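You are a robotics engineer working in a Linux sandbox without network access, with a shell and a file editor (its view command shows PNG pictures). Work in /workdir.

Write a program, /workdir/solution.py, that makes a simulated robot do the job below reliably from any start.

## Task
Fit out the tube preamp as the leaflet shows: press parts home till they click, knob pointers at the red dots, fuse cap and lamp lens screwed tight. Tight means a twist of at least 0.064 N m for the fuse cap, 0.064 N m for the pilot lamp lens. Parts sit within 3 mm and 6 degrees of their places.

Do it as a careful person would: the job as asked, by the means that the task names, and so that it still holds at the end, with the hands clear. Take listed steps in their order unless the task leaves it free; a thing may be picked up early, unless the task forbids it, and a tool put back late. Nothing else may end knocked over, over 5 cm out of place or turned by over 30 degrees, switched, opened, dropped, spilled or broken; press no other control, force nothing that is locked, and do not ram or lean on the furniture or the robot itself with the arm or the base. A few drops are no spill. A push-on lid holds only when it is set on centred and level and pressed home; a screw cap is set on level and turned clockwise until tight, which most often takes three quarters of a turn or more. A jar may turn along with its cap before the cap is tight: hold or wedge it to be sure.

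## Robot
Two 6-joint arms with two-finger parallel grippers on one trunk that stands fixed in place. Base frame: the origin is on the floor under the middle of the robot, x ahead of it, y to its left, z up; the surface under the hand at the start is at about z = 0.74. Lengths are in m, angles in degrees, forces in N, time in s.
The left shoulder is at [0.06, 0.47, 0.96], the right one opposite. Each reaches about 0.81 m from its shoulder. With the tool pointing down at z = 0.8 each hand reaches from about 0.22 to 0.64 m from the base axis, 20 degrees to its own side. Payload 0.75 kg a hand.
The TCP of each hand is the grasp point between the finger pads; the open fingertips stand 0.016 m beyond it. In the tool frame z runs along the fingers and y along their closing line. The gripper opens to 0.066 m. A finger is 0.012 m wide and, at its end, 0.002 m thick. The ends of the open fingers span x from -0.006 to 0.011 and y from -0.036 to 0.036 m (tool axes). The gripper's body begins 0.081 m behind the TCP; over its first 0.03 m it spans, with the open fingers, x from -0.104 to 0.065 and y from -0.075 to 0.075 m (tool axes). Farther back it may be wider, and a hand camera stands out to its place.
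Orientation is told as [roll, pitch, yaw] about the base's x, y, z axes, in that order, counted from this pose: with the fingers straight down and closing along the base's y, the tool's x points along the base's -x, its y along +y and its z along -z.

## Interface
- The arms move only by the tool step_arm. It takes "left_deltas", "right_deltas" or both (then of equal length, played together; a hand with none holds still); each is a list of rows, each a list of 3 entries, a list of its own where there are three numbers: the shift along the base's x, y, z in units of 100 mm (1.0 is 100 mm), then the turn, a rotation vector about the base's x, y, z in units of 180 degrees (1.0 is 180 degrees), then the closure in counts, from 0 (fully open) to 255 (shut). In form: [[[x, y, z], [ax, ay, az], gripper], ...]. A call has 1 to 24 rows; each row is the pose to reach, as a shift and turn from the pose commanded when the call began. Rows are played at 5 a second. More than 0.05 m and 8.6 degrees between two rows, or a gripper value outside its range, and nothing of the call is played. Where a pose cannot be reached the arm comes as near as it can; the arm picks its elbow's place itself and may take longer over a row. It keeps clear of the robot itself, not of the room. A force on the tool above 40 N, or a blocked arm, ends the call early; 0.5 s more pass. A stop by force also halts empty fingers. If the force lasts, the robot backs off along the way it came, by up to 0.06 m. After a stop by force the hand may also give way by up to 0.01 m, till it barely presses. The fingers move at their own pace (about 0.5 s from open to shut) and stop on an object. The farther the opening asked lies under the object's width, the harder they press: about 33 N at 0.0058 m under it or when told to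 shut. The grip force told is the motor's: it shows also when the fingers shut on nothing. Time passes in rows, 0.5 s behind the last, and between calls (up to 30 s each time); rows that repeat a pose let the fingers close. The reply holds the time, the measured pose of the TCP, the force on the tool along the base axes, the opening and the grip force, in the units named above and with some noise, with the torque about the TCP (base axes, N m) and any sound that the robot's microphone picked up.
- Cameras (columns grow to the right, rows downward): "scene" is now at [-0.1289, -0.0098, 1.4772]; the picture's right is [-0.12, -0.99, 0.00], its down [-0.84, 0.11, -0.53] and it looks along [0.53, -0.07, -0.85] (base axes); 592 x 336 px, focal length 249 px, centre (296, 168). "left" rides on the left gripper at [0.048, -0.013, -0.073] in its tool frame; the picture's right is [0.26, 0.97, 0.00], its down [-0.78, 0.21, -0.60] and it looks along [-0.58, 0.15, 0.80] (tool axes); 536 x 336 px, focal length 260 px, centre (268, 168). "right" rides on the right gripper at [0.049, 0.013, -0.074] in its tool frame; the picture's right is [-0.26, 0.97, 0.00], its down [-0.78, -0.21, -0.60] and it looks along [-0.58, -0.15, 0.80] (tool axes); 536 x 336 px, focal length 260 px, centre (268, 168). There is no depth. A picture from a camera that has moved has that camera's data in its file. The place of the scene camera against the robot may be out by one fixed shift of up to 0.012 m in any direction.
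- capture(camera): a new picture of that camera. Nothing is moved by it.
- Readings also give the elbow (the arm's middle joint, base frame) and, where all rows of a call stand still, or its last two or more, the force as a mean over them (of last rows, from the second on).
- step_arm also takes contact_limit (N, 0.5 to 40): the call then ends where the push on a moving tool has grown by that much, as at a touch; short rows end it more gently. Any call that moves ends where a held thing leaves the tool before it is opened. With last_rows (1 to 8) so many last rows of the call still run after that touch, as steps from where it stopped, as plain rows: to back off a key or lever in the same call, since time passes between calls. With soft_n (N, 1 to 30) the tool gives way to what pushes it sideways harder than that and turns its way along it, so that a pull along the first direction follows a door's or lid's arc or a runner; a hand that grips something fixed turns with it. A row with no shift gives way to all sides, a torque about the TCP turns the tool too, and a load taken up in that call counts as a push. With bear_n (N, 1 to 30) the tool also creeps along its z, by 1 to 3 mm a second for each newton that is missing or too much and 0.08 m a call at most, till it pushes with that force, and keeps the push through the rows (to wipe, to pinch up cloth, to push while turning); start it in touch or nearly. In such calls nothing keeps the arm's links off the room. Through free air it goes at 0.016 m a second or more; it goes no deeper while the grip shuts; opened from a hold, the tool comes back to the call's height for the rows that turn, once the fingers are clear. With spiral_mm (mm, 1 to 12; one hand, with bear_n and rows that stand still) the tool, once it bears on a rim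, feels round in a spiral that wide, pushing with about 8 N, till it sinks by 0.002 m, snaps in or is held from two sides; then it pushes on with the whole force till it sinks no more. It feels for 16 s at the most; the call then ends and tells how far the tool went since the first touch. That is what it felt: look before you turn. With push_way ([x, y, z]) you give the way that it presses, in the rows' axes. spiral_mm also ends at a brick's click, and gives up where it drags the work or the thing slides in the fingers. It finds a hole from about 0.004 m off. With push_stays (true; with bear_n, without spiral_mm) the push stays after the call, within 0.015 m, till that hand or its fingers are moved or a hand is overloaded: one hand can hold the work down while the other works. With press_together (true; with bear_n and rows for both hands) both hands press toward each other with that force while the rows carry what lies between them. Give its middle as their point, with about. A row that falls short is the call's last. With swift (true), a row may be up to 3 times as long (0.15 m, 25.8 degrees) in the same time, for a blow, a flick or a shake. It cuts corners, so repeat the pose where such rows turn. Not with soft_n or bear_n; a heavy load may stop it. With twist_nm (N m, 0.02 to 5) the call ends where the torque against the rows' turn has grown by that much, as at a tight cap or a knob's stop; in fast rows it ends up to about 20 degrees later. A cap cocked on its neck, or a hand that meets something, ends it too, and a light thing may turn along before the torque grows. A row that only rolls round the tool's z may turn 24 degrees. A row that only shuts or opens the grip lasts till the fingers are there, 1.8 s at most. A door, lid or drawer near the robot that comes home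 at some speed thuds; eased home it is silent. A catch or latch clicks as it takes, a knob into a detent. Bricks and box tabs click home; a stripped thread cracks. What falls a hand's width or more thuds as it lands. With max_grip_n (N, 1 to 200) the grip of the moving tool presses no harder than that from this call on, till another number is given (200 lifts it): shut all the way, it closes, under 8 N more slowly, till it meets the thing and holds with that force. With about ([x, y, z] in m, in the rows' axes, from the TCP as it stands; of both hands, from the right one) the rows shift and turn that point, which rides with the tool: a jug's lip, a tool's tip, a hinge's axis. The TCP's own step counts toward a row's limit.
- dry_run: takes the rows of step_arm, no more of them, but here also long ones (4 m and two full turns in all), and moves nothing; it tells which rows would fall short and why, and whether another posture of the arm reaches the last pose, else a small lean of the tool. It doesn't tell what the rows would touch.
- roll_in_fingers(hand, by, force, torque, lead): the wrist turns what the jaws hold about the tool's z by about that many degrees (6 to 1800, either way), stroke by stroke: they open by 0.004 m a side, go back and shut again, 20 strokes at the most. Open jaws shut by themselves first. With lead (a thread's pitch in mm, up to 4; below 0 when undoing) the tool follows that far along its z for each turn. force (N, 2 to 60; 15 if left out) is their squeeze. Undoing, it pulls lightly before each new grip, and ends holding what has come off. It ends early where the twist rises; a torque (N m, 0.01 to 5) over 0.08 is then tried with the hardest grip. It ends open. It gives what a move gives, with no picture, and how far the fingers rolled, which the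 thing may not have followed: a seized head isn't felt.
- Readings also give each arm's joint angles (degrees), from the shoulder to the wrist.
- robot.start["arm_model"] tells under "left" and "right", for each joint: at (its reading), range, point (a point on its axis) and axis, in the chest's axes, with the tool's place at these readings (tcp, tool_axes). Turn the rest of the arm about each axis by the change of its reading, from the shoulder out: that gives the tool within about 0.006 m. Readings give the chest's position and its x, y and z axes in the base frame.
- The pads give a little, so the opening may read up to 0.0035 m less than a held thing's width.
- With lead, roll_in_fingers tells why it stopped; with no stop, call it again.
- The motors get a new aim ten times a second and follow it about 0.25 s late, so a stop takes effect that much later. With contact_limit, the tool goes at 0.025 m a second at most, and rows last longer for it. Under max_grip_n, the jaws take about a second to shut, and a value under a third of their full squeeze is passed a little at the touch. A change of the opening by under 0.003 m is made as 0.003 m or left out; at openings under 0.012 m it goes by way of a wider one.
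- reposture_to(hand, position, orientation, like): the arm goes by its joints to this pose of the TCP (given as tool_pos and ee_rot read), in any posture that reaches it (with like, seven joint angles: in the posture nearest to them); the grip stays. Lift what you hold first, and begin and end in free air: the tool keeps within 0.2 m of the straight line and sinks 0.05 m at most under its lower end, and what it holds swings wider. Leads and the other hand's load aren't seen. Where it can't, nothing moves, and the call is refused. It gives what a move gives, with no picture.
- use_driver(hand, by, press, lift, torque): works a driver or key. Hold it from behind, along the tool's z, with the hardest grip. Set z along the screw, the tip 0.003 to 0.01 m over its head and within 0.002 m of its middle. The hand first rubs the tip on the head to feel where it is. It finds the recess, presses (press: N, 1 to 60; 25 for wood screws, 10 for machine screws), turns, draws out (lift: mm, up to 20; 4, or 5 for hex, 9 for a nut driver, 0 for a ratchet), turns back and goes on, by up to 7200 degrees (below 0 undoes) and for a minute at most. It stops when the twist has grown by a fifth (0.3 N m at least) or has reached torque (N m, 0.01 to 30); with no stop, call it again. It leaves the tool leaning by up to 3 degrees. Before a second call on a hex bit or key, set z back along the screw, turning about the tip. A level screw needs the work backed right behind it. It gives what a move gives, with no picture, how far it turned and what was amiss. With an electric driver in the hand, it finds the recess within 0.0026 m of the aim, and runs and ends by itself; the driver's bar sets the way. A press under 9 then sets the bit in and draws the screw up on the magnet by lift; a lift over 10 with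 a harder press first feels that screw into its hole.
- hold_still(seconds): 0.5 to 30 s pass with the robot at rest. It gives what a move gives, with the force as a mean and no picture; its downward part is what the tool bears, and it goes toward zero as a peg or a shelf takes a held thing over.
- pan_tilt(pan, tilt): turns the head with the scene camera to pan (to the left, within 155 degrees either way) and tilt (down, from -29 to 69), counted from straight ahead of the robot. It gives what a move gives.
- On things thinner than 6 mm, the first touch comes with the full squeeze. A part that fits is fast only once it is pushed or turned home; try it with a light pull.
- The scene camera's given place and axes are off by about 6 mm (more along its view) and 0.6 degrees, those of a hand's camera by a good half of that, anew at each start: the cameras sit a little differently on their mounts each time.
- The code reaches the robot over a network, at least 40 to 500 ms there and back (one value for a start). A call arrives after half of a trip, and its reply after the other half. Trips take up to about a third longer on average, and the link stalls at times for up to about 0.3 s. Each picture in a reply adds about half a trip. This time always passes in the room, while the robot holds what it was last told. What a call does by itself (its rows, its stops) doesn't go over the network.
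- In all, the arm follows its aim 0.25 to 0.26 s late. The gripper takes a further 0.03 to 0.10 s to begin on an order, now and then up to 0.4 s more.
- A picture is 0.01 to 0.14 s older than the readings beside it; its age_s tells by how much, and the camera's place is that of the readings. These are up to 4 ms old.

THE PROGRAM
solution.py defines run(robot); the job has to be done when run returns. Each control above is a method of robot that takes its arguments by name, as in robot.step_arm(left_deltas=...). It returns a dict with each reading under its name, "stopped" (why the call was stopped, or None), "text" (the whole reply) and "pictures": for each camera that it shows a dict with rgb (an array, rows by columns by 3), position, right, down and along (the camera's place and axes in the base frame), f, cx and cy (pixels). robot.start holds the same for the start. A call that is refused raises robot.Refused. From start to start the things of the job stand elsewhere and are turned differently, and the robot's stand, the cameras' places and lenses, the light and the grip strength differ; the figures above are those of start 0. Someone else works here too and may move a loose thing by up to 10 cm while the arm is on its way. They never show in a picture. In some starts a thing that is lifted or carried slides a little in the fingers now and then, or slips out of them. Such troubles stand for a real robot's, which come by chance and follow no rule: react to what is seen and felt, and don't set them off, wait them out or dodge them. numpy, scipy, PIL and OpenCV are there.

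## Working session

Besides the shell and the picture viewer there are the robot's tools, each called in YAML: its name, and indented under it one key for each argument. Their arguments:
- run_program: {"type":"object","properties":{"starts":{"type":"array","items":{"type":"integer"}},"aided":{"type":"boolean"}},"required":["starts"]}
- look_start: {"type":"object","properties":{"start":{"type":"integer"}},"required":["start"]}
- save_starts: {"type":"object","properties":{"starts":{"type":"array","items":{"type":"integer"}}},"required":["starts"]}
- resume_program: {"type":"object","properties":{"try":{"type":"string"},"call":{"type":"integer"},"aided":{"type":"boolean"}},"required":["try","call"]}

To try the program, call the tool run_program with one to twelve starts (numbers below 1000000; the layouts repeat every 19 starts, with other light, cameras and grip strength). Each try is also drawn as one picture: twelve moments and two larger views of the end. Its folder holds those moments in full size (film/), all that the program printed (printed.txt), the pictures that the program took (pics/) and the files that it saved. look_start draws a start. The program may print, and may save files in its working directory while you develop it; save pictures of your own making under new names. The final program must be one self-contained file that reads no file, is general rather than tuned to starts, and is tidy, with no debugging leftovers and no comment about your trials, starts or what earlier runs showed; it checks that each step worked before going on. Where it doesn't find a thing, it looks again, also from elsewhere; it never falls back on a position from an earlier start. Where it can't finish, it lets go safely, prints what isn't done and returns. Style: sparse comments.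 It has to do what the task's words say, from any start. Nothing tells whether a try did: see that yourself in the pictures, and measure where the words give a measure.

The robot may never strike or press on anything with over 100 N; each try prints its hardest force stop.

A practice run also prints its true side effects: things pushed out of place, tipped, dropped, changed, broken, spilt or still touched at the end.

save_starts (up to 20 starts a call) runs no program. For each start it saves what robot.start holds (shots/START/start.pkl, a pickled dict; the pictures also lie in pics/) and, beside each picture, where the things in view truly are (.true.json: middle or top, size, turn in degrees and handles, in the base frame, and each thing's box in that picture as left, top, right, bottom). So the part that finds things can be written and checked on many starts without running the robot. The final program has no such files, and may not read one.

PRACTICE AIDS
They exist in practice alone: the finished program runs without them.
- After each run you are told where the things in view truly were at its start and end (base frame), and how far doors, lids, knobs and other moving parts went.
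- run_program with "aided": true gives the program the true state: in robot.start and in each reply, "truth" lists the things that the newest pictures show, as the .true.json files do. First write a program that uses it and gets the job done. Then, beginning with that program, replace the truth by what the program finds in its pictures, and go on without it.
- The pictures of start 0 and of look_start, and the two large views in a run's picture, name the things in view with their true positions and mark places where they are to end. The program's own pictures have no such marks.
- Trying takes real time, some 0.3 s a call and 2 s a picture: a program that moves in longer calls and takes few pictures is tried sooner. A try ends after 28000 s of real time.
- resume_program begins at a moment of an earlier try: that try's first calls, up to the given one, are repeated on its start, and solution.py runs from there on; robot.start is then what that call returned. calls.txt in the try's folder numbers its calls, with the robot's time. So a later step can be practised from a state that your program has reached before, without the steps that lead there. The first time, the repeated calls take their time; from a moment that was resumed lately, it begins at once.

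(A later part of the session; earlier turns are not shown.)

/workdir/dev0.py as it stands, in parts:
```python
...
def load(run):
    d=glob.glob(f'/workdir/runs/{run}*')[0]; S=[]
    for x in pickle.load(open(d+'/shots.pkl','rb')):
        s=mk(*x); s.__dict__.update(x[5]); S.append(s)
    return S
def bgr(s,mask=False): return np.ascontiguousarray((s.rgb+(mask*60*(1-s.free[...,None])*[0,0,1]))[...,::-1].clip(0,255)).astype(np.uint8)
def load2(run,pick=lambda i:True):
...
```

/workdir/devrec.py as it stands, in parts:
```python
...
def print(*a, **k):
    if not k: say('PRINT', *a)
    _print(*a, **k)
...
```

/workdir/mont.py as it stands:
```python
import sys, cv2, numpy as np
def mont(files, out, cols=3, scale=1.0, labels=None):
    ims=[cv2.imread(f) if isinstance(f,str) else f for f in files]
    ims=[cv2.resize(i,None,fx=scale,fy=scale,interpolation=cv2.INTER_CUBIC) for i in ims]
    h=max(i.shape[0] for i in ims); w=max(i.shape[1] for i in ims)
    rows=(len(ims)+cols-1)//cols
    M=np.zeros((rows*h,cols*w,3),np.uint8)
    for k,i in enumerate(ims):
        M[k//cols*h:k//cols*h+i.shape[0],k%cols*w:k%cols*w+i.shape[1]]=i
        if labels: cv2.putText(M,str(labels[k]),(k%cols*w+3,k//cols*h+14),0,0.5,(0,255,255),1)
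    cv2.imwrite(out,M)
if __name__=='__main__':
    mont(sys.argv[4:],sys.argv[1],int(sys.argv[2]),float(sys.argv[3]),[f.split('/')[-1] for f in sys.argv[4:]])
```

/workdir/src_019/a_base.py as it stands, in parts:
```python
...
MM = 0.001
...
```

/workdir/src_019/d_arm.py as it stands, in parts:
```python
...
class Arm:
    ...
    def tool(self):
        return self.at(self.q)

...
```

```bash
cd /workdir && cat src/b_see.py src/c_fit.py
```

```text
# ---------------------------------------------------------------- pictures

class Shot:
    """A picture with the pose of its camera in the frame of the chassis."""

    def __init__(self, picture, camera):
        self.rgb = np.asarray(picture['rgb'], np.float32)
        self.focal = picture['f']
        self.centre = np.array([picture['cx'], picture['cy']]) - 0.5
        self.size = np.array(self.rgb.shape[1::-1])
        self.camera = camera
        self.free = np.ones(self.rgb.shape[:2], np.float32)
        self.blurs = {}

    def project(self, X, camera=None):
        camera = self.camera if camera is None else camera
        Y = (X - camera[:3, 3]) @ camera[:3, :3]
        return Y[..., :2] / np.maximum(Y[..., 2:], MM) * self.focal + self.centre

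    def ground(self, uv, z=0.0):
        rays = np.c_[(uv - self.centre) / self.focal, np.ones(len(uv))] @ self.camera[:3, :3].T
        return self.camera[:3, 3] + rays * (z - self.camera[2, 3]) / np.minimum(rays[:, 2:], -1e-3)

    def blurred(self, sigma):
        if sigma not in self.blurs:
            self.blurs[sigma] = cv2.GaussianBlur(self.rgb, (0, 0), sigma)
        return self.blurs[sigma]

    def grain(self, sigma):
        """Direction of the edges at each pixel, with and without their sense, nearly free of their contrast."""
        if ('grain', sigma) not in self.blurs:
            light = np.log(self.blurred(0.7) + 20)
            slope = cv2.Sobel(light, -1, 1, 0, scale=1 / 8) + 1j * cv2.Sobel(light, -1, 0, 1, scale=1 / 8)
            slope = np.take_along_axis(slope, abs(slope).argmax(2)[..., None], 2)
            way = slope / (abs(slope) + 1e-6)
            grain = np.dstack([way, way ** 2]) * abs(slope) / (abs(slope) + 0.04) * self.free[..., None]
            self.blurs['grain', sigma] = cv2.GaussianBlur(np.float32(np.dstack([grain.real, grain.imag])), (0, 0), sigma)
        return self.blurs['grain', sigma]

    def sample(self, uv, image=None, how=cv2.INTER_CUBIC):
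        image = self.rgb if image is None else image
        flat = uv.reshape(-1, 2).astype(np.float32)
        grid = np.resize(flat, (len(flat) // 256 + 1, 256, 2))
        values = cv2.remap(image, grid, None, how, borderMode=cv2.BORDER_REPLICATE)
        return values.reshape(-1, *image.shape[2:])[:len(flat)].reshape(uv.shape[:-1] + image.shape[2:])

    def shows(self, uv, margin=1.0):
        inside = ((uv > margin) & (uv < self.size - 1 - margin)).all(-1)
        return inside & (self.sample(uv, self.free, cv2.INTER_NEAREST) > 0)


def camera_pose(picture):
    axes = np.c_[picture['right'], picture['down'], picture['along']]
    return pose(Rotation.from_matrix(axes).as_matrix(), picture['position'])


# The chassis frame has its origin in the middle of the top plate, x away from the robot.
# Printed marks as x, y and half sizes: four red dots, the dial ticks, then the words.
SHAFTS = (128, 78, 20, -30)
MARKS = MM * np.array(
    [(-40.5, y, 2.8, 2.8) for y in SHAFTS]
    + [(-62 + 20 * np.cos(a * DEG), y + 20 * np.sin(a * DEG), 1.1, 1.1)
       for y in SHAFTS for a in (45, 90, 135, -45, -90, -135)]
    + [(35.29, 116.87, 2.7, 14), (35.29, 51.98, 2.7, 14), (35.35, -21.41, 2.5, 17.1),
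       (-19.86, 128.59, 2.9, 4.9), (-19.84, 78.42, 2.9, 4.9), (-19.67, 28.13, 2.9, 4.9),
       (-19.82, -21.88, 2.9, 4.9), (-85.42, 129.05, 2.9, 13.2), (-85.62, 79.77, 2.9, 16.4),
       (-85.35, 20.88, 2.9, 13.1), (-85.6, -28.8, 2.9, 16.4), (-85.09, -83.21, 2.9, 14.7),
       (-85.52, -129.98, 2.9, 16.9)])
MARK_POINTS = np.c_[MARKS[:, :2], np.zeros(len(MARKS))]
DOTS = 28


def mark_centre(shot, camera, mark):
    """Where the ink of a printed mark is centred in the picture, if it stands free."""
    middle = np.r_[mark[:2], 0]
    if np.abs(shot.project(middle, camera) / shot.size - 0.5).max() > 0.5:
        return None
    pixel = norm(middle - camera[:3, 3]) / shot.focal
    pad, step = max(2.2 * MM, 3 * pixel), min(0.6 * pixel, 0.4 * MM)
    x, y = np.meshgrid(*[np.linspace(-h - pad, h + pad, int(2 * (h + pad) / step) + 1) for h in mark[2:]])
    X = np.stack([x, y, 0 * x], -1) + middle
    uv = shot.project(X, camera)
    if np.abs(uv / (shot.size - 1) - 0.5).max() > 0.5:
        return None
    green = shot.sample(uv, shot.blurred(0.5))[..., 1]
    border = np.ones(green.shape, bool)
    border[1:-1, 1:-1] = False
    plane = np.stack([0 * x + 1, x, y], -1)
    paint = plane @ np.linalg.lstsq(plane[border], green[border], rcond=None)[0]
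    if paint.min() < 70:
        return None
    ink = 1 - green / paint
    if ink.max() < 0.11 or np.abs(ink[border]).max() > 0.3 * ink.max() + 0.02:
        return None
    weight = np.maximum(ink - 0.15 * ink.max() - 0.015, 0)
    centre = (X * weight[..., None]).sum((0, 1)) / weight.sum()
    spread = np.sqrt(((X - centre) ** 2 * weight[..., None]).sum((0, 1)) / weight.sum())
    return shot.project(centre, camera) if spread[1] > 0.45 * mark[3] - 0.5 * MM else None


def fit_camera(shot, camera, X, uv, doubt, soft=2.0):
    """Camera pose that brings X onto uv, and its information matrix."""
    v, information = adjust(lambda v: (shot.project(X, shot.camera @ screw(v)) - uv).ravel() / 0.25,
                            np.repeat(doubt, 3), unscrew(inv(shot.camera) @ camera), soft)
    return shot.camera @ screw(v), information


def match_marks(shot, camera, doubt):
    """Which marks agree with the refined camera pose, that pose, and its information."""
    for soft in (8, 2):
        centres = [mark_centre(shot, camera, mark) for mark in MARKS]
        seen = np.array([k for k, centre in enumerate(centres) if centre is not None])
        if not len(seen):
            return seen, camera, None
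        uv = np.array([centres[k] for k in seen])
        camera, information = fit_camera(shot, camera, MARK_POINTS[seen], uv, doubt, soft)
    return seen[norm(shot.project(MARK_POINTS[seen], camera) - uv) < 0.7], camera, information


def correct_camera(shot):
    """The camera pose as the marks show it, where it is known within a few millimetres; or None."""
    best, found = 2, None
    for way in (0, 1, -1, 1j, -1j, 1 + 1j, 1 - 1j, -1 + 1j, -1 - 1j):
        guess = pose(None, 2.2 * MM * np.array([way.real, way.imag, 0])) @ shot.camera
        seen, camera, _ = match_marks(shot, guess, (1.0 * MM, 0.3 * DEG))
        worth = len(seen) + 2 * (seen >= DOTS).sum()
        if worth > best:
            best, found = worth, camera
        if best > 5:
            break
    return found


def find_marks(shot):
    """As match_marks, for a camera whose pose is known only roughly."""
    doubt = (0.02, 0.15)
    paint = cv2.morphologyEx(shot.blurred(0.5), cv2.MORPH_CLOSE, np.ones((21, 21), np.uint8))
    ink = 1 - shot.blurred(0.5) / np.maximum(paint, 1)
    blobs, labels, stats, uv = cv2.connectedComponentsWithStats(np.uint8((ink[..., 1] > 0.17) & (paint[..., 1] > 100)))
    r, g = (np.bincount(labels.ravel(), ink[..., k].ravel(), blobs) for k in range(2))
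    small = stats[:, 2:4].max(1) < 24
    uv, red = uv[small], ((r < 0.65 * g) & (stats[:, 4] > 6))[small]
    spots = shot.ground(uv)[:, :2] @ [1, 1j]
    dots = MARKS[:DOTS, :2] @ [1, 1j]
    unlike = (np.arange(DOTS) < 4)[:, None] != red
    guesses = []
    for i, j in permutations(np.nonzero(red & (abs(spots) < 0.3))[0], 2):
        for a, c in combinations(range(4), 2):
            k = (spots[i] - spots[j]) / (dots[a] - dots[c])
            if 0.7 < abs(k) < 1.4 and abs(np.angle(k)) < 0.4:
                gaps = abs((spots[i] + k * (dots - dots[a]))[:, None] - spots) + unlike
                votes = np.maximum(0, 1 - (gaps.min(1) / (7 * MM)) ** 2).sum()
                guesses.append((votes, gaps.argmin(1), gaps.min(1) < 6 * MM))
    found = [match_marks(shot, shot.camera, doubt)]
    for _, nearest, good in sorted(guesses, key=lambda guess: -guess[0])[:5]:
        camera = shot.camera
        for soft, tolerance in ((200, 8), (12, 5), (6, 3), (3, 1.5)):
            if good.sum() >= 5:
                camera, _ = fit_camera(shot, camera, MARK_POINTS[:DOTS][good], uv[nearest[good]], doubt, soft)
                gaps = norm(shot.project(MARK_POINTS[:DOTS], camera)[:, None] - uv) + 99 * unlike
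                nearest, good = gaps.argmin(1), gaps.min(1) < tolerance
        found.append(match_marks(shot, camera, doubt))
    return max(found, key=lambda match: len(match[0]))


def find_chassis(picture, height):
    """Rough pose of the chassis in the base frame, from its mint top and cream panel."""
    shot, cell = Shot(picture, camera_pose(picture)), 4 * MM
    xs, ys = np.arange(0.15, 0.95, cell), np.arange(-0.55, 0.55, cell)
    x, y = np.meshgrid(xs, ys, indexing='ij')
    r, g, b = np.moveaxis(shot.sample(shot.project(np.stack([x, y, 0 * x + height], -1))), -1, 0)
    plan = np.dstack([np.minimum(g, 1.25 * b) / 200, np.clip(4 * (g - r) / (g + 40), -0.6, 0.6)])
    x, y = np.meshgrid(np.arange(-35, 36) * cell, np.arange(-50, 51) * cell, indexing='ij')
    best = (0.0, None)
    for yaw in np.radians(np.arange(-30, 31, 2)):
        u, v = (x * np.cos(yaw) + y * np.sin(yaw)) / MM, (y * np.cos(yaw) - x * np.sin(yaw)) / MM
        model = np.zeros(u.shape + (2,), np.float32) + np.float32([0.45, 0.0])
        model[(abs(u) < 95) & (abs(v) < 160)] = 0.8, 0.45
        model[(abs(u + 61) < 30) & (abs(v) < 156)] = 1.1, -0.05
        model[(abs(u - 62) < 38) & (abs(v + 110) < 40)] = 0.25, 0.0
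        _, score, _, (j, i) = cv2.minMaxLoc(cv2.matchTemplate(np.float32(plan), model, cv2.TM_CCOEFF_NORMED))
        if score > best[0]:
            best = (score, pose(rot(UP * yaw), (xs[i + 35], ys[j + 50], height)))
    return best


# ---------------------------------------------------------------- outlines of round things

class Shape:
    """The visible lines of a solid of revolution, in mm above its foot.

    Walls are (z0, r0, z1, r1); rims are (z, r, halves) with 'n' for the near half, 'f' for the far one.
    """
    SAMPLES = 4

    def __init__(self, walls, rims):
        self.walls, self.rims = walls, rims

    def lines(self, eye):
        """Points and tangents, in short runs, for each place of the camera in the solid's frame."""
        reach, bearing, height = norm(eye[:, :2])[:, None], np.arctan2(eye[:, 1:2], eye[:, :1]), eye[:, 2:]
        points, tangents = [], []

        def add(angle, r, z, *way):
            c, s = np.cos(angle), np.sin(angle)
            along, out, up = way
            points.append(np.stack(np.broadcast_arrays(r * c, r * s, z), -1))
            tangents.append(np.stack(np.broadcast_arrays(out * c - along * s, out * s + along * c, up + 0 * z), -1))

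        def spread(runs):
            return (np.arange(runs * self.SAMPLES) + 0.5) / (runs * self.SAMPLES)

        for z0, r0, z1, r1 in np.reshape(self.walls, (-1, 4)) * MM:
            slope, t = (r1 - r0) / (z1 - z0), spread(max(1, round(np.hypot(z1 - z0, r1 - r0) / (7 * MM))))
            half = np.arccos(np.clip((r0 + slope * (height - z0)) / reach, -1, 1))
            for side in (-1, 1):
                add(bearing + side * half, r0 + t * (r1 - r0), z0 + t * (z1 - z0), 0, slope, 1)
        for z, r, halves in self.rims:
            half, t = np.arccos(np.clip(r * MM / reach, 0, 0.5)), 2 * spread(4) - 1
            for letter, angles in (('n', 0.9 * half * t), ('f', np.pi + (np.pi - half) * t)):
                if letter in halves:
                    add(bearing + angles, r * MM, z * MM, 1, 0, 0)
        shape = (len(eye), -1, self.SAMPLES, 3)
        return np.concatenate(points, 1).reshape(shape), np.concatenate(tangents, 1).reshape(shape)

    def skin(self, step=0.4 * MM):
        """Points and normals all over a hull that lies a millimetre outside the solid."""
        corners = np.r_[np.reshape(self.walls, (-1, 2)), [rim[:2] for rim in self.rims]] + [0, 1]
        corners = np.r_[corners, [(corners[:, 0].min(), 0), (corners[:, 0].max() + 1, 0)]]
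        hull, points, normals = cv2.convexHull(np.float32(corners))[:, 0] * MM, [], []
        for a, b in zip(hull, np.roll(hull, -1, 0)):
            up, out = unit(b - a)[::-1] * [1, -1]
            for z, r in np.linspace(a, b, int(norm(b - a) / step) + 1, endpoint=False):
                angles = np.linspace(0, 2 * np.pi, int(2 * np.pi * r / step), endpoint=False)
                ring = np.c_[np.cos(angles), np.sin(angles), np.ones(len(angles))]
                points.append(ring * [r, r, z])
                normals.append(ring * [out, out, up])
        return np.concatenate(points), np.concatenate(normals)

    def drawn(self, shot, poses):
        """Own points, pixels and unit normals of the lines for each of the poses."""
        R, p = poses[:, :3, :3], poses[:, :3, 3]
        own, tangents = self.lines(np.einsum('hji,hj->hi', R, shot.camera[:3, 3] - p))
        turned = R.transpose(0, 2, 1)[:, None]
        X = own @ turned + p[:, None, None]
        uv = shot.project(X)
        way = unit(shot.project(X + 0.1 * MM * tangents @ turned) - uv)
        return own, uv, way[..., ::-1] * [1, -1]


def outline_scores(shot, shape, poses, blur):
    """How well the picture's edges run along the lines (summed over runs), and how many runs are in view."""
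    image, scores, counts = shot.blurred(blur), [], []
    for first in range(0, len(poses), 500):
        _, uv, normal = shape.drawn(shot, poses[first:first + 500])

        def change(way):
            ahead, behind = (shot.sample(uv + s * blur * way, image, cv2.INTER_LINEAR) for s in (1, -1))
            return norm((ahead - behind).mean(2))

        across, along = change(normal), change(normal[..., ::-1] * [1, -1])
        seen = shot.shows(uv).all(2)
        scores.append((seen * (across - along) / (across + along + 12)).sum(1))
        counts.append(seen.sum(1))
    return np.concatenate(scores), np.concatenate(counts)


def nearest_edges(shot, uv, normal, reach):
    """For each run, the offset along its normal to the clearest edge nearby, and that edge's contrast."""
    steps = np.arange(-reach - 1, reach + 1.01, 0.25)
    profile = shot.sample(uv[:, :, None] + steps[:, None] * normal[:, :, None], shot.blurred(0.5)).mean(1)
    slope, steps = norm(profile[:, 4:] - profile[:, :-4]), steps[2:-2]
    peak = (slope[:, 1:-1] >= slope[:, :-2]) & (slope[:, 1:-1] > slope[:, 2:])
    merit = peak * slope[:, 1:-1] / (slope[:, 1:-1] + 30) * np.exp(-(steps[1:-1] / reach) ** 2)
    best = merit.argmax(1) + 1
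    a, b, c = (slope[np.arange(len(best)), best + k] for k in (-1, 0, 1))
    shift = np.clip(0.5 * (a - c) / np.minimum(a - 2 * b + c, -1e-6), -1, 1)
    return steps[best] + 0.25 * shift, b * (merit.max(1) > 0) * shot.shows(uv).all(1)


class Kind:
    """A kind of part. Sizes are given in mm; tints are (z, r, red, green, blue) on the side of the viewer."""

    def __init__(self, name, count, radius, height, grip, width, walls, rims, tints, cup=([], [])):
        self.name, self.count, self.tints = name, count, np.array(tints, float)
        self.radius, self.height, self.grip, self.width = MM * np.array([radius, height, grip, width])
        self.bare, self.shape = Shape(walls, rims), Shape(walls + cup[0], rims + cup[1])


TRANSFORMER = Kind('input transformer', 2, 18, 59, 31, 35, [(13, 17.6, 54, 17.6)],
                   [(59.2, 11.1, 'nf'), (8.4, 16.6, 'n')],
                   [(25, 17, 33, 47, 75), (45, 17, 37, 55, 88), (59, 5, 212, 205, 200), (58.5, 14.5, 72, 97, 147)])
RECTIFIER = Kind('rectifier', 1, 16, 82, 42, 28.5,
                 [(8, 15.5, 26, 15.5), (30, 14.6, 66, 14.6), (70, 14.1, 75, 13.1), (75, 12.4, 80, 8.1)],
                 [(7.9, 15.5, 'n'), (28, 16, 'n'), (70.3, 14.8, 'n')],
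                 [(15, 14, 44, 23, 13), (22, 14, 44, 23, 13), (40, 12, 71, 66, 61), (55, 12, 47, 41, 37)])
TUBE = Kind('small tube', 4, 10.5, 58, 27, 19.5,
            [(12, 10.3, 43, 10.3), (17, 7, 38, 7.5), (45, 10.6, 49, 9.1), (54, 1.7, 58, 1.2)],
            [(44.9, 10.3, 'n'), (50.1, 9.1, 'n'), (9.2, 10.4, 'n')],
            [(22, 7, 79, 69, 57), (32, 7, 62, 52, 42), (48, 8, 50, 46, 44)])
SHIELD = Kind('tube shield', 4, 13, 63, 36, 24, [(14, 12.6, 60, 12.6)],
              [(63.1, 11.2, 'nf'), (63, 5.2, 'nf'), (60.6, 12.7, 'n'), (0, 13.2, 'n')],
              [(20, 12, 87, 88, 93), (45, 12, 90, 87, 89), (63, 8, 200, 195, 196), (63, 1, 25, 24, 25)])
FUSE = Kind('fuse', 1, 3.2, 32, 23, 5.3, [(11, 3.1, 32, 3.1)], [(31.9, 3, 'nf'), (25.7, 3, 'n')],
            [(17, 3, 157, 146, 137), (22, 3, 157, 146, 137), (5, 9, 25, 29, 34)],
            cup=([(1, 9, 9, 9.2)], [(10, 9.2, 'nf'), (0, 8.8, 'n')]))
CAP = Kind('fuse cap', 1, 10.5, 24, 15, 19.7, [(1, 10.3, 22, 10.3)], [(23.7, 9.9, 'nf'), (0.5, 10, 'n')],
           [(5, 10, 18, 21, 24), (16, 10, 21, 23, 25), (24, 5, 60, 58, 59), (24, 0, 60, 58, 59)])
LENS = Kind('lamp lens', 1, 10.5, 21, 12, 19.2, [(12, 8.6, 16, 7.9), (16, 8.2, 20, 5.4)],
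            [(0.3, 9.9, 'n'), (12, 9.1, 'n'), (17.4, 7.6, 'f')],
            [(5, 10, 49, 59, 68), (14, 8, 158, 90, 46), (18, 5, 200, 125, 58)])
GAIN = Kind('gain knob', 2, 16, 19, 15, 26.4, [(4, 14.3, 18, 13.5)], [(18.8, 13.5, 'nf'), (0.4, 15.7, 'n')],
            [(6, 14, 14, 16, 18), (13, 14, 14, 16, 18), (18.8, 9, 57, 55, 55)])
LEVEL = Kind('level knob', 2, 14, 19, 15, 24, [(4, 11.7, 18, 11.6)], [(19.1, 11.7, 'nf'), (0.1, 13.8, 'n')],
             [(6, 12, 98, 28, 27), (13, 12, 98, 28, 27), (19, 7, 214, 79, 74)])
KINDS = [TRANSFORMER, RECTIFIER, TUBE, SHIELD, FUSE, CAP, LENS, GAIN, LEVEL]


def tint_scores(shot, kind, poses):
    """How well the picture's colours agree with the kind's (summed over tints), and how many are in view."""
    axis, way = poses[:, None, :3, 2], shot.camera[:3, 3] - poses[:, None, :3, 3]
    out = unit(way - axis * (way * axis).sum(2, keepdims=True))
    uv = shot.project(poses[:, None, :3, 3] + MM * (kind.tints[:, :1] * axis + kind.tints[:, 1:2] * out))
    ratio = np.log((shot.sample(uv, shot.blurred(1.0), cv2.INTER_LINEAR) + 15) / (kind.tints[:, 2:] + 15))
    brighter = ratio.mean(2)
    unlike = (brighter / 0.4) ** 2 + ((ratio - brighter[..., None]) ** 2).sum(2) / 0.13 ** 2
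    seen = shot.shows(uv)
    return (seen / (1 + unlike)).sum(1), seen.sum(1)


def likeness(shots, kind, poses, blur=None):
    """From 0 to 1, how much each pose looks like the kind: by colour and, with a blur, by outline too."""
    total, seen = np.sum([tint_scores(shot, kind, poses) for shot in shots], 0)
    colour = total / (seen + 0.3 * len(kind.tints))
    if blur is None:
        return colour
    total, seen = np.sum([outline_scores(shot, kind.shape, poses, blur) for shot in shots], 0)
    return np.sqrt(colour * np.maximum(total, 0) / (seen + 5))


def shifted(T, shifts):
    poses = np.tile(T, (len(shifts), 1, 1))
    poses[:, :3, 3] += shifts
    return poses


def grid(half, step):
    """Level shifts within a square."""
    x, y = np.meshgrid(*[np.arange(-half, half + step / 2, step)] * 2)
    return np.c_[x.ravel(), y.ravel(), np.zeros(x.size)]


def fit_outline(shots, shape, place, doubt, reaches):
    """Fits v so that the shape at place(v) runs along the edges. Gives v and the share of lines that agree."""
    v, share = np.zeros(len(doubt)), 0.0
    for reach in reaches:
        seen = []
        for shot in shots:
            own, uv, normal = (a[0] for a in shape.drawn(shot, place(v)[None]))
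            offset, contrast = nearest_edges(shot, uv, normal, reach)
            pixel = norm(place(v)[:3, 3] - shot.camera[:3, 3]) / shot.focal
            shown = shot.shows(uv).all(1)
            seen.append((shot, own[shown], (uv + offset[:, None, None] * normal)[shown], normal[shown],
                         (contrast / (contrast + 15))[shown], np.hypot(0.35, 0.25 * MM / pixel)))

        def errors(v):
            return np.concatenate([((shot.project(apply(place(v), own)) - uv) * normal).sum(2).mean(1) / scatter
                                   for shot, own, uv, normal, _, scatter in seen])

        weight = np.concatenate([entry[4] for entry in seen])
        v, _ = adjust(lambda v: errors(v) * weight, doubt, v, rounds=3)
        share = ((np.abs(errors(v)) < 1.5) & (weight > 0.3)).sum() / (len(weight) + 3)
    return v, share


def search(shots, kind, poses, most):
    """The likeliest distinct places of a kind among the poses, as (likeness, pose)."""
    poses = poses[np.argsort(-likeness(shots, kind, poses))[:400 * most]]
    scores, found = likeness(shots, kind, poses, 2.0), []
    while len(found) < most and scores.max() > 0.2:
        rough = poses[scores.argmax()]
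        scores[norm(poses[:, :3, 3] - rough[:3, 3]) < kind.radius + 8 * MM] = 0
        nearby = shifted(rough, grid(4 * MM, MM))
        finer = likeness(shots, kind, nearby, 1.2)
        found.append((finer.max(), nearby[finer.argmax()]))
    return sorted(found, key=lambda entry: -entry[0])


def with_pointer(shot, kind, T):
    """The pose of a knob, turned about its axis so that x runs along the white pointer, if that shows."""
    if kind not in (GAIN, LEVEL):
        return T
    angles, offsets = np.radians(np.arange(0, 360, 2.0)), MM * np.arange(-4, 4.01, 0.25)
    radii = np.linspace(2.5 * MM, kind.radius - 5.5 * MM, 7)

    def strip(angle):
        spots = np.exp(1j * angle)[..., None, None] * (radii[:, None] + 1j * offsets)
        uv = shot.project(apply(T, np.stack([spots.real, spots.imag, 0 * spots.real + kind.height], -1)))
        white = np.log(shot.sample(uv, shot.blurred(0.5))[..., 1] + 20)
        return white[..., 8:-8] - np.maximum(white[..., :-16], white[..., 16:])

    ridges = np.sort(strip(angles), 1)[:, :5].mean(1)
    angle = angles[ridges.max(1).argmax()]
    if ridges.max() < 0.12:
        return T
    for _ in range(3):
        ridge = strip(angle)
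        weight = np.maximum(ridge - 0.4 * ridge.max(1, keepdims=True), 0) + 1e-6
        middles = weight @ offsets[8:-8] / weight.sum(1)
        angle = angle + np.polyfit(radii, middles, 1, w=np.sqrt(weight.sum(1)))[0]
    return T @ pose(rot(UP * angle))


class Imprint:
    """How a part looks from near by, fixed to its surface so that it can be found again in the fingers."""
    COARSE, FINE = 2.5, 0.8

    def __init__(self, shot, kind, T):
        points, normals = kind.bare.skin()
        uv = shot.project(apply(T, points))
        facing = ((apply(inv(T), shot.camera[:3, 3]) - points) * normals).sum(1) > 0
        points, uv = (a[facing & shot.shows(uv)] for a in (points, uv))
        self.spots = {}
        for blur, cell in ((self.COARSE, 4), (self.FINE, 2)):
            spread = np.unique(np.round(uv / cell) @ [1, 1000], return_index=True)[1]
            grain = shot.sample(uv[spread], shot.grain(blur), cv2.INTER_LINEAR)
            best = np.argsort(-norm(grain))[:len(spread) // 2 + 50]
            self.spots[blur] = points[spread[best]], grain[best]

    def scores(self, shot, poses, blur):
        (points, then), scores = self.spots[blur], []
        for T in np.array_split(poses, len(poses) // 200 + 1):
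            uv = shot.project(points @ T[:, :3, :3].transpose(0, 2, 1) + T[:, None, :3, 3])
            now, seen = shot.sample(uv, shot.grain(blur), cv2.INTER_LINEAR), shot.shows(uv)
            both, old, new = ((seen * (a * b).sum(-1)).sum(1) for a, b in ((now, then), (then, then), (now, now)))
            scores.append(both / np.sqrt(old * new + 1e-3))
        return np.concatenate(scores)

    def track(self, shot, pad, held):
        """Pose of the part against the pads after it has slid or pivoted between them, and how well that fits."""
        sight = unit(apply(inv(pad), shot.camera[:3, 3]) * [1, 0, 1])
        ways = np.array([np.r_[np.cross([0, 1, 0], sight) * MM, 0, 0, 0], np.r_[sight * 3 * MM, 0, 0, 0],
                         [0, 0, 0, 0, 3 * DEG, 0], [0, 0.7 * MM, 0, 0, 0, 0], [0, 0, 0, DEG, 0, 0]])

        def merit(steps, blur):
            V = steps @ ways
            cost = np.c_[V[:, :3] @ held[:3, :3] * [14, 14, 3], V[:, 3:] * [0.7, 0.25, 0]]
            return self.scores(shot, pad @ screws(V) @ held, blur) - norm(cost)

        steps = np.mgrid[-14:15, -4:5, -7:8, 0:1, 0:1].reshape(5, -1).T
        best = steps[merit(steps, self.COARSE).argmax()]
        around = np.r_[np.mgrid[-1:2, -1:2, -1:2, 0:1, 0:1].reshape(5, -1).T, np.eye(5)[3:], -np.eye(5)[3:]]
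        for size in np.repeat([0.6, 0.3, 0.15, 0.08], 4):
            merits = merit(best + size * around, self.FINE)
            best = best + size * around[merits.argmax()]
        unmoved = merit(np.zeros((1, 5)), self.FINE)[0]
        return (screw(best @ ways) @ held, merits.max()) if merits.max() > unmoved + 0.06 else (held, unmoved)
```

```bash
cd /workdir && cat src/e_cell.py devrec.py sect.py plan.sh mk.sh ikfit.py; cat lg.sh
```

```text
# ---------------------------------------------------------------- the work place

TOP_HEIGHT = 0.802
# Views of the printed marks: fingertip place in mm, then heading, tilt and roll in degrees.
SURVEY = {
    'left': [((-40, 150, 120), 30, 40, -135), ((-60, 80, 130), -30, 40, -90), ((-140, 180, 100), -15, 0, -90),
             ((-80, 190, 80), 15, 0, -45), ((10, 0, 110), 0, 25, 135), ((-130, 15, 110), 15, 35, 0)],
    'right': [((-100, -60, 130), -30, 40, 90), ((10, -110, 160), 30, 40, 45), ((-70, -120, 100), 30, 5, 45),
              ((-130, -130, 110), 30, 40, -90), ((-80, 30, 80), -30, 40, 0), ((-140, -90, 90), -15, 0, 0)]}


class Cell:
    """Both arms, and where the chassis stands between them."""

    def __init__(self, robot):
        self.robot = robot
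        self.rough = self.sight_chassis()
        self.arms = self.left, self.right = [Arm(robot, side, self.rough) for side in ('left', 'right')]

    def sight_chassis(self):
        score, chassis = find_chassis(self.robot.start['pictures']['scene'], TOP_HEIGHT)
        for pan in (0, 25, -25):
            if score < 0.45:
                self.robot.pan_tilt(pan=pan, tilt=50)
                score, chassis = find_chassis(self.robot.capture(camera='scene')['pictures']['scene'], TOP_HEIGHT)
        if score < 0.35:
            raise Trouble('the chassis was not found')
        return chassis

    def other(self, arm):
        return self.right if arm is self.left else self.left

    def rest_pose(self, arm):
        point = apply(inv(arm.chassis), [0.38, 0.29 * arm.sign, 0.98])
        return pose(leaning(arm.heading(point), 15), point)

    def survey(self):
        """Calibrates each arm against the marks printed on the chassis."""
        for arm in self.arms:
            arm.reset(self.rest_pose(arm))
        shots = {arm: [] for arm in self.arms}
        for arm in self.arms:
            for attempt, (point, turn, tilt, roll) in enumerate(SURVEY[arm.side] * 2):
                if attempt >= 6 and len(arm.fixes) >= 5:
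                    break
                point = MM * np.array(point) + UP * 0.02 * (attempt >= 6)
                view = pose(leaning(arm.heading(point) + turn, tilt, roll), point)
                if not arm.reaches(view, 2):
                    continue
                arm.swing(view)
                shots[arm].append(arm.look())
                marks, camera, information = find_marks(shots[arm][-1])
                if len(marks) >= 10:
                    arm.keep_fix(camera, information)
                    misfit = calibrate(self.arms, self.rough)
            if len(arm.fixes) < 3 or misfit > 3:
                raise Trouble(f'the {arm.side} camera could not make out the chassis')
            arm.swing(self.rest_pose(arm))
        for arm in self.arms:
            arm.find_fingers(shots[arm])


# ---- dev recorder
import pickle, traceback, time
T0 = time.time(); META = open('meta.pkl', 'wb')
np.set_printoptions(precision=1, suppress=True, linewidth=220, floatmode='fixed')
REC = dict(shots=[], tag='', step='', truth=None, t=0, log=[], job=None)
LOG = open('log.txt', 'w')
def say(*a): print('%4.0f %-12s' % (REC['t'], REC['step'] + ':' + REC['tag']), *a, file=LOG, flush=True)
_print = print
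def print(*a, **k):
    if not k: say('PRINT', *a)
    _print(*a, **k)
def tag(t): REC['tag'] = t
def step(seat): REC['step'] = seat.kind.name.split()[-1][:5] + ' ' + seat.name.replace(' ', '')[:6]; REC['tag'] = ''; say('wall %.0f' % (time.time() - T0))
def describe(move): return REC['job'].arm.side + ' ' + ' '.join('%s h%.0f t%.0f' % ((T[:3, 3] / MM).round().astype(int), yaw_of(T[:3, :3] @ TOOL_DOWN), tilt_of(T)) for T in move)
_look, _note, _send, _init = Arm.look, Arm.note, Arm.send, Job.__init__
def look(self):
    s = _look(self); j = REC['job']
    pickle.dump((None, s.focal, s.centre, s.camera, np.packbits(s.free > 0), dict(true=true_frame(self), tag=REC['tag'], step=REC['step'], side=self.side, model=s.camera.copy(), tool=self.tool, width=self.width, t=REC['t'], chassis=self.chassis, truth=REC['truth'],
        held=j.held.copy() if j.load else None, parts=[(p.kind.name, p.pose.copy(), p.seated, p is j.load) for p in j.parts])), META); META.flush(); return s
STD = ('time_s', 'left_', 'right_', 'chest', 'head pan', 'left joints', 'right joints', 'stops so', 'picture', 'camera')
def note(self, reply):
    _note(self, reply); self.raw = np.radians(reply[self.side + '_joint angles'])[Chain.JOINTS]; REC['t'] = reply['time_s']
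    if reply.get('truth') is not None and reply.get('pictures'): REC['truth'] = reply['truth']
    h = ' / '.join(l for l in reply['text'].split('\n') if l.strip() and not l.startswith(STD))
    if h and (self.stopped or reply.get('heard') or not reply.get('pictures')): say('   >>', h.replace('; the commanded pose is now the measured one', ';=').replace('it sank and bears again, or is held from two sides', 'sank')[:300])
def send(self, aims, then=None, **o):
    q0 = self.q; r = _send(self, aims, then, **o)
    REC['log'].append(dict(side=self.side, tag=REC['step'] + ':' + REC['tag'], t=REC['t'], q0=q0, aims=np.array(aims if len(aims) else [self.aim]), raw=self.raw, q=self.q, drag=self.drag.copy(), trim=self.trim.copy(), F=self.force, M=self.torque, tool=self.tool, w=self.width)); return r
def init(self, robot): REC['job'] = self; _init(self, robot)
Arm.look, Arm.note, Arm.send, Job.__init__ = look, note, send, init
def dump():
    pickle.dump(REC['log'], open('log.pkl', 'wb')); pickle.dump(REC.get('extra'), open('extra.pkl', 'wb'))
def true_frame(arm):
    for t in (REC['truth'] or []) + ([] if 'frame' in REC else list(arm.robot.start.get('truth') or [])):
        if 'chassis' in t['name']: REC['frame'] = pose(rot(UP * (t['yaw'] + 90) * DEG), (t['centre'][0], t['centre'][1], .802))
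    return REC.get('frame', arm.chassis)
def truth_of(job, kind, T):
    W = true_frame(job.arm); p = apply(T, UP * kind.height / 2); o = []
    for t in REC['truth'] or []:
        c = apply(inv(W), t['centre'])
        if kind.name.split()[-1][:4] in t['name'] and ('shield' in t['name']) == (kind is SHIELD) and norm(c - p) < .025:
            o.append('| err %s yaw %.0f tilt %s' % ((p - c) / MM, t['yaw'] + 90 - rotvec(W)[2] / DEG, t['tilt']))
    return ' '.join(o)
def final_truth(job):
    job.robot.capture(camera='scene'); _print('end at %.0f s' % REC['t'])
def run(robot):
    global TURNING_GRIP, HARD
    key = round(robot.start['left_tool_pos'][0] * 1e4 + robot.start['right_tool_pos'][1] * 1e4)
    n, which = min(PLAN.items(), key=lambda e: abs(KEYS[e[0]] - key))
    if abs(KEYS[n] - key) > 1: n, which = -1, list(range(18))
    say('start', n, which)
    try:
        job = Job(robot); job.survey()
        if 'hard' in which: HARD = 2
        for k in which:
            if isinstance(k, int):
                try: job.fit(SEATS[k])
                except Trouble as why:
                    print('GAVE UP', why)
                    if job.load: break
        job.travel(job.rest_pose(job.arm)); final_truth(job)
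    except Exception: print(traceback.format_exc())
    finally: say('wall %.0f' % (time.time() - T0)); dump()
#!/bin/bash
cd /workdir; python3 - "$1" > plan_.py <<'F'
import pickle,sys
P=eval(sys.argv[1]); K={}
for n in P:
    s=pickle.load(open(f'shots/{n}/start.pkl','rb')); K[n]=round(s['left_tool_pos'][0]*1e4+s['right_tool_pos'][1]*1e4)
print('PLAN, KEYS =',P,',',K)
F
cat plan_.py; ./mk.sh devrec.py plan_.py sect.py
#!/bin/bash
cd /workdir; cat src/[a-y]_*.py "$@" > solution.py; python3 -c "import ast;ast.parse(open('solution.py').read())"; wc -l solution.py
from dev0 import *
st=pickle.load(open('shots/11/start.pkl','rb')); K={s:Chain(st,s) for s in('left','right')}
def data(pat='01[5-9]*',n=14):
    R=[]
    for run in sorted(glob.glob('runs/'+pat)):
        try: L=pickle.load(open(run+'/log.pkl','rb'))
        except Exception: continue
        last={}
        for l in L:
            A=l['aims']; s=l['side']; p=last.get(s); last[s]=l
            if p is None or len(A)<2 or len(A)>24 or any(k in l['tag'] for k in('down','press','after','shut','set','lift')) or ('screw' in l['tag'] and l['w']<.023): continue
            if np.abs(p['q']-l['q0']).max()>.3*DEG or np.abs(p['aims'][-1]-p['q']).max()>3*DEG or np.abs(A[-1]-p['aims'][-1]).max()<1e-6: continue
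            if run<'runs/019' and np.abs(A[-1]-A[-2]).max()<1e-9: continue
            P_=p['aims']; full=np.r_[P_,A]; k0=len(P_)-1
            if len(full)<n: k0+=n-len(full); full=np.r_[[full[0]]*(n-len(full)),full]
            k0-=len(full)-n; full=full[-n:]
            R.append((full,k0,l['q0'],l['q'],K[s].forward(A[-1],True)[1],s=='left'))
    return [np.array(x) for x in zip(*R)]
A,K0,Q0,Q,J,LEFT=data()
def ik(w,lam,tp,tr,N,hold=0,joint=False):
    Jw=J*np.r_[1,1,1,w,w,w][:,None]; G=Jw.transpose(0,2,1)@np.linalg.inv(Jw@Jw.transpose(0,2,1)+lam**2*np.eye(6))@Jw
    x=np.zeros((len(A),6)); out=[A[:,0]]
    for k in range(1,A.shape[1]):
        for h in range(2+hold*(k==A.shape[1]-1)):
            if h<2: x=x-(A[:,k]-A[:,k-1])/2
            for it in range(N):
                e=(J@x[...,None])[...,0]; go=(norm(e[:,:3])>tp)|(norm(e[:,3:])>tr)
                if not go.any(): break
                x=x-go[:,None]*(G@x[...,None])[...,0]
        out.append(A[:,k]+x)
    return np.stack(out,1)
def settle(T,sag,play):
    q=T[:,0]-sag
    for k in range(T.shape[1]):
        q=np.where((K0==k)[:,None],Q0,np.clip(q,T[:,k]-sag-play,T[:,k]-sag+play))
    return q
def score(T,sag=SAG,play=PLAY):
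    e=(settle(T,sag,play)-Q)/DEG; e-=np.median(e,0); return np.abs(e).mean(0)
if __name__=='__main__':
    print(len(A),'base',score(A)); rng=np.random.default_rng(int(sys.argv[1])); res=[]; import time; t=time.time()
    while time.time()-t<150:
        p=(np.exp(rng.uniform(np.log(.05),0)),np.exp(rng.uniform(np.log(.01),np.log(.3))),np.exp(rng.uniform(np.log(.2e-3),np.log(4e-3))),np.exp(rng.uniform(np.log(.002),np.log(.04))),int(rng.choice([1,2,3,5,10,30])),int(rng.choice([0,5])))
        s=score(ik(*p)); res.append((s.sum(),p,s))
    for r in sorted(res,key=lambda r:r[0])[:10]: print('%.3f'%r[0],'w %.2f lam %.3f tp %.4f tr %.4f N %d hold %d'%r[1],r[2])
    print(len(res))
#!/bin/bash
# lg.sh run [regex to drop]
sed -e 's/bias \[0.0 0.0 0.0\] //; s/  */ /g; s/\[ /[/g; s/-0\.0/0/g; s/0\.0/0/g; s/(right hand)//; s/(left hand)//; s/the force on the tool passed its limit/LIMIT/; s/(the readings are from after the stop)//' /workdir/runs/$1/log.txt | grep -Ev "${2:-zzz}" | cut -c1-${3:-170}
```

```bash
cd /workdir && sed -i "s/            A=l\['aims'\]; s=l\['side'\]/            if not isinstance(l,dict) or 'side' not in l: continue\n            A=l['aims']; s=l['side']/" ikfit.py && (OMP_NUM_THREADS=1 python3 ikfit.py 1 > /tmp/ik1.txt 2>&1 &) ; ls runs | tail -12; ./lg.sh 019_start14 "load|from|locate" 200 | head -90
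```

```text
016_start15
016_start16
017_start15
018_start15
019_start11
019_start12
019_start13
019_start14
019_start15
019_start16
019_start17
019_start18
 0 : start 14 [12, 11, 'hard']
 66 lens POWER: wall 92
 78 lens POWER:stock found 0.74 input transformer [89.0 306.0 -43.0]
 78 lens POWER:stock found 0.70 input transformer [90 230 -43.0]
 78 lens POWER:stock found 0.50 small tube [19.0 236.0 -43.0]
 78 lens POWER:stock found 0.50 small tube [19.0 301.0 -43.0]
 78 lens POWER:stock found 0.49 rectifier [152.0 269.0 -43.0]
 78 lens POWER:stock found 0.48 small tube [-41.0 300 -43.0]
 78 lens POWER:stock found 0.48 small tube [-40 235.0 -43.0]
 103 lens POWER:stock found 0.64 fuse cap [16.0 -336.0 -50]
 103 lens POWER:stock found 0.62 tube shield [87.0 -216.0 -50]
 103 lens POWER:stock found 0.62 tube shield [149.0 -216.0 -50]
 103 lens POWER:stock found 0.61 level knob [16.0 -275.0 -50]
 103 lens POWER:stock found 0.61 gain knob [16.0 -216.0 -50]
 103 lens POWER:stock found 0.61 tube shield [88.0 -276.0 -50]
 103 lens POWER:stock found 0.60 level knob [-49.0 -276.0 -50]
 103 lens POWER:stock found 0.57 fuse [-49.0 -336.0 -50]
 103 lens POWER:stock found 0.56 lamp lens [89.0 -336.0 -50]
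 103 lens POWER:stock found 0.56 tube shield [149.0 -276.0 -50]
 103 lens POWER:stock found 0.49 gain knob [-49.0 -214.0 -50]
 103 lens POWER:stock move right [89 -336 -30] h50 t4 [-58 -83 24] h48 t4
 114 lens POWER:at grasp error [-2.8 -0.9 -1.5]
 117 lens POWER:at grasp error [3.4 0.5 2.9]
 120 lens POWER:at grasp error [-0.3 -1.4 -3.0]
 122 lens POWER:shut width 19.2
 132 lens POWER:down lowered [3.0 2.8 5.5] tilt 1.4 F [2.4 2.4 3.9]
 132 lens POWER:down entered [3.3 3.1 5.7] F [2.4 2.4 3.9]
 135 lens POWER:after inspect 0.74 [-0.2 0.4 2.7 -0.5 0 0] 
 135 lens POWER:screw heading 108 tilt 4
 135 lens POWER:screw start [3.1 2.3 0.3]
 144 lens POWER:screw width 0
 146 lens POWER:screw PRINT POWER: a lamp lens was not between the fingers
 148 lens POWER: wall 249
 254 lens POWER:stock PRINT GAVE UP no lamp lens could be fitted at POWER
 254 fuse FUSE: wall 396
 257 fuse FUSE: move right [-49 -336 -19] h20 t0 [-58 -131 44] h44 t0
 262 fuse FUSE:at grasp error [2.3 0.5 0.4]
 263 fuse FUSE:shut width 5.0
 271 fuse FUSE:down lowered [4.0 3.0 6.8] tilt 1.2 F [-12.4 -13.1 5.0]
 275 fuse FUSE:down lowered [-0.4 -1.3 6.5] tilt 1.4 F [-10.6 -10.2 12.1]
 280 fuse FUSE:down lowered [1.7 0.8 1.3] tilt 0.6 F [2.7 2.2 5.0]
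 280 fuse FUSE:down entered [1.7 1.1 12.2] F [2.7 2.2 5.0]
 282 fuse FUSE:after inspect 0.81 [0.4 -0.3 0 -0.1 -0.2 0] | err [0.3 -0.3 0] yaw 25 tilt 0
 284 fuse FUSE:press goal right [-58 -131 48] h44 t0
 288 fuse FUSE:press touch [-0.6 1.2 -0.5] [0.6 0.3 6.1]
 290 fuse FUSE:press push 8 [-58.5 -128.9 47.4] [9.8 8.7 16.3]
 291 fuse FUSE:press push 14 [-59.4 -128.9 47.2] [9.6 9.7 22.7]
 293 fuse FUSE:press push 20 [-59.8 -129.0 46.9] [-5.3 -5.4 28.0]
 293 fuse FUSE:press pressed [-1.8 2.2 -1.6] [-5.3 -5.4 28.0]
 296 fuse FUSE:after inspect 0.86 [0.5 0.2 -0.2 0.1 0 0] | err [-0.5 0.2 -0.2] yaw 25 tilt 0
 296 fuse FUSE:after DONE latched False sits True
 300 fuse FUSE:after wall 535
```

```bash
cd /workdir && cat dev0.py | head -80; ls runs/019_start14 runs/019_start14/film; ls runs/019_start14/pics | wc -l
```

```text
import pickle,sys,json,glob,os
_f=sorted(glob.glob('/workdir/src/[a-y]_*.py'))
exec(compile(''.join(open(f).read() for f in _f),'all','exec'))
from mont import mont
from scipy.optimize import least_squares
np.set_printoptions(precision=2,suppress=True,linewidth=200)
def crop(sh,X,half,size=300,gamma=1,flip=True):
    """upright crop around point X; returns image and mapping"""
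    c=sh.project(np.array(X,float)); u=sh.project(np.array(X)+UP*.002)-c
    d=norm(np.array(X)-sh.camera[:3,3]); k=size/2/(half*sh.focal/d)
    a=np.arctan2(u[0],-u[1]) if flip and norm(u)>.3 else 0
    A=k*np.array([[np.cos(a),np.sin(a)],[-np.sin(a),np.cos(a)]]); M=np.c_[A,size/2-A@c]
    im=cv2.warpAffine((255*(sh.rgb/255)**gamma)[...,::-1],M,(size,size),flags=cv2.INTER_CUBIC).clip(0,255).astype(np.uint8)
    return np.ascontiguousarray(im),lambda uv: uv@A.T+M[:,2]
def dots(im,uv,col=(0,0,255),r=1):
    for p in uv.reshape(-1,2):
        if np.abs(p).max()<5000: cv2.circle(im,(int(p[0]*16),int(p[1]*16)),int(r*16),col,-1,cv2.LINE_AA,4)
def fit_rim(shots,x,y,z,r,halves='nf',reach=(3,2,1.5,1.2),minel=.35,fix=()):
    v=np.array([x,y,z,r],float)
    for R in reach:
        O=[]
        for sh in shots:
            if unit(sh.camera[:3,3]-v[:3]*MM)[2]<minel: continue
            own,uv,n=[a[0] for a in Shape([],[(0,v[3],halves)]).drawn(sh,pose(None,v[:3]*MM)[None])]
            s,g=nearest_edges(sh,uv,n,R); ok=g>10
            if ok.sum()>=3: O.append((sh,own[ok]/v[3],(uv+s[:,None,None]*n)[ok],n[ok]))
        v0=v.copy()
        f=lambda v: np.concatenate([((sh.project(o*v[3]+v[:3]*MM)-uv)*n).sum(-1).mean(1) for sh,o,uv,n in O]+[(v-v0)*[100*(i in fix) for i in range(4)]])
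        s=least_squares(f,v,loss='cauchy',f_scale=.25); v=s.x
    return v,len(O),np.median(np.abs(s.fun)).round(2)
def mk(rgb,f,c,cam,free,*a):
    s=Shot(dict(rgb=rgb,f=f,cx=c[0]+.5,cy=c[1]+.5),cam); s.free=np.float32(free); return s
def load(run):
    d=glob.glob(f'/workdir/runs/{run}*')[0]; S=[]
    for x in pickle.load(open(d+'/shots.pkl','rb')):
        s=mk(*x); s.__dict__.update(x[5]); S.append(s)
    return S
def bgr(s,mask=False): return np.ascontiguousarray((s.rgb+(mask*60*(1-s.free[...,None])*[0,0,1]))[...,::-1].clip(0,255)).astype(np.uint8)
def load2(run,pick=lambda i:True):
    d=glob.glob(f'/workdir/runs/{run}*')[0]; S=[]
    P=sorted(glob.glob(d+'/pics/*.png'),key=lambda p:int(os.path.basename(p).split('_')[0]))[3:]
    P=[p for p in P if 'scene' not in p]
    f=open(d+'/meta.pkl','rb'); A=[]
    try:
        while 1:
            x=pickle.load(f); A+=x if isinstance(x,list) else [x]
    except Exception: pass
    for k,(x,p) in enumerate(zip(A,P)):
        x[5]['k']=k
        if pick(x[5]):
            s=mk(cv2.imread(p)[...,::-1],x[1],x[2],x[3],np.unpackbits(x[4]).reshape(336,-1)); s.__dict__.update(x[5]); S.append(s)
    return S
def remask(s):
    s.free[:]=1; mount=inv(s.tool)@s.model
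    for side in (-1,1) if s.width>15*MM else ():
        c=(FINGER.reshape(-1,3)+[0,s.width/2,0])*[1,side,1]
        cv2.fillConvexPoly(s.free,cv2.convexHull(np.int32(s.project(c,mount))),0.)
def true_of(s,kind,T):
    W=s.__dict__.get('true',s.chassis); p=apply(T,UP*kind.height/2); best=None
    for t in s.truth or []:
        c=apply(inv(W),t['centre'])
        if kind.name.split()[-1][:4] in t['name'].replace('rectifier tube','rectifier') and ('shield' in t['name'])==(kind is SHIELD) and norm(c-p)<.025 and (best is None or norm(c-p)<norm(best[0]-p)): best=(c,t['tilt'],t['yaw'])
    return best
def unpack(d):
    s=Shot.__new__(Shot); s.__dict__.update(d); s.rgb=np.float32(s.rgb); s.free=np.ones(s.rgb.shape[:2],np.float32); s.blurs={}; s.camera=s.model.copy(); remask(s); return s
KIND={k.name:k for k in KINDS}
runs/019_start14:
calls.txt
extra.pkl
film
film.png
log.pkl
log.txt
meta.pkl
pics
printed.txt
solution.py

runs/019_start14/film:
00_0s.png
01_25s.png
02_48s.png
03_66s.png
04_91s.png
05_112s.png
06_137s.png
07_164s.png
08_199s.png
09_235s.png
10_280s.png
11_300s.png
142
```

```bash
cd /workdir && cat > t13.py <<'E'
from dev0 import *
S=load2('019_start14',lambda m:'lens' in m['step'] and m['tag'] in('after','screw','down','high') or ('lens' in m['step'] and 146<m['t']<165))
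ims=[]
for s in S:
    print(s.k,s.t,s.tag,s.side,(s.tool[:3,3]/MM).round(1),s.width)
    im=bgr(s); cv2.putText(im,'%d %s %.0f'%(s.k,s.tag,s.t),(5,20),0,.6,(0,255,255),2); ims.append(im)
ims=ims[:6]
while len(ims)%3: ims.append(0*ims[0])
cv2.imwrite('v/a.png',np.vstack([np.hstack(ims[i:i+3]) for i in range(0,len(ims),3)]))
L=pickle.load(open('runs/019_start14/log.pkl','rb'))
for l in L:
    if 130<l['t']<150: print(l['t'],l['tag'],(l['tool'][:3,3]/MM).round(1),l['w'],l['F'],len(l['aims']),np.degrees(l['aims'][-1]-l['q']).round(2))
E
python3 t13.py; sed -n 1,200p runs/019_start14/calls.txt | awk '$0 ~ /./' | sed -n 60,90p | cut -c1-200
```

```text
25 129.6 high right [-61.5 -86.7  42.6] 0.0189
26 132.4 down right [-56.2 -81.9  23.7] 0.0189
27 134.8 after right [-55.6 -81.5  24.3] 0.0341
28 139.8 screw right [-56.7 -83.4  52.6] 0.0341
29 150.7 stock right [-122.6 -168.7  133.6] 0.0657
30 153.5 stock right [ -40.4 -169.4  116.6] 0.0657
31 157.7 stock right [-155.4  -94.1  117.7] 0.0657
32 160.5 stock right [  -9.8 -153.1   92.6] 0.0657
33 164.0 stock right [ -88.2 -331.4  135.5] 0.0657
132.4 lens POWER:down [-56.6 -82.2  23.6] 0.0189 [2.4 2.4 3.9] 9 [-0.13  0.   -0.84  0.13  0.47 -0.02]
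134.8 lens POWER:down [-55.9 -81.3  24. ] 0.0341 [ 6.5  6.8 -0.1] 3 [-0.04 -1.54  0.03  0.06 -0.35 -0.07]
137.1 lens POWER:screw [-55.8 -81.7  53.9] 0.0341 [ 1.1  1.9 -7.4] 6 [-0.03 -2.42 -1.13  0.08  0.43 -0.08]
139.8 lens POWER:screw [-57.4 -82.7  52.7] 0.0341 [-0.9 -0.7  2.8] 10 [-0.21 -0.86 -0.17  0.2  -0.17 -0.4 ]
141.6 lens POWER:screw [-54.8 -83.4  33.5] 0.0338 [-11.4 -12.3  11.4] 5 [ 0.22  0.45 -0.24  0.14 -0.08 -0.37]
143.6 lens POWER:screw [-50.6 -89.1  23.3] 0.0 [16.  13.7  7.3] 1 [ 0.89 -0.42 -0.48  0.14  0.42  0.11]
145.6 lens POWER:screw [-50.4 -88.7  27.7] 0.0251 [-17.3 -16.9  -1.2] 3 [-0.05 -0.88 -0.2   0.17 -0.39 -0.14]
147.6 lens POWER:screw [-50.1 -88.2  66.1] 0.0251 [-15.5 -15.7  -1.1] 7 [ 0.01 -1.71  1.5   0.01 -1.27  0.02]
60 121.9 s capture
61 123.9 s step_arm
62 129.6 s step_arm
63 129.7 s capture
64 132.4 s step_arm
65 132.5 s capture
66 134.8 s step_arm
67 134.9 s capture
68 137.1 s step_arm
69 139.8 s step_arm
70 139.8 s capture
71 141.6 s step_arm
72 143.6 s step_arm
73 145.6 s step_arm
74 147.6 s step_arm
75 150.7 s step_arm
76 150.8 s capture
77 153.5 s step_arm
78 153.6 s capture
79 157.7 s step_arm
80 157.8 s capture
81 160.5 s step_arm
82 160.6 s capture
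83 164.0 s step_arm
84 164.1 s capture
85 167.0 s step_arm
86 167.2 s capture
87 171.7 s step_arm
88 171.8 s capture
89 174.7 s step_arm
90 174.8 s capture
```

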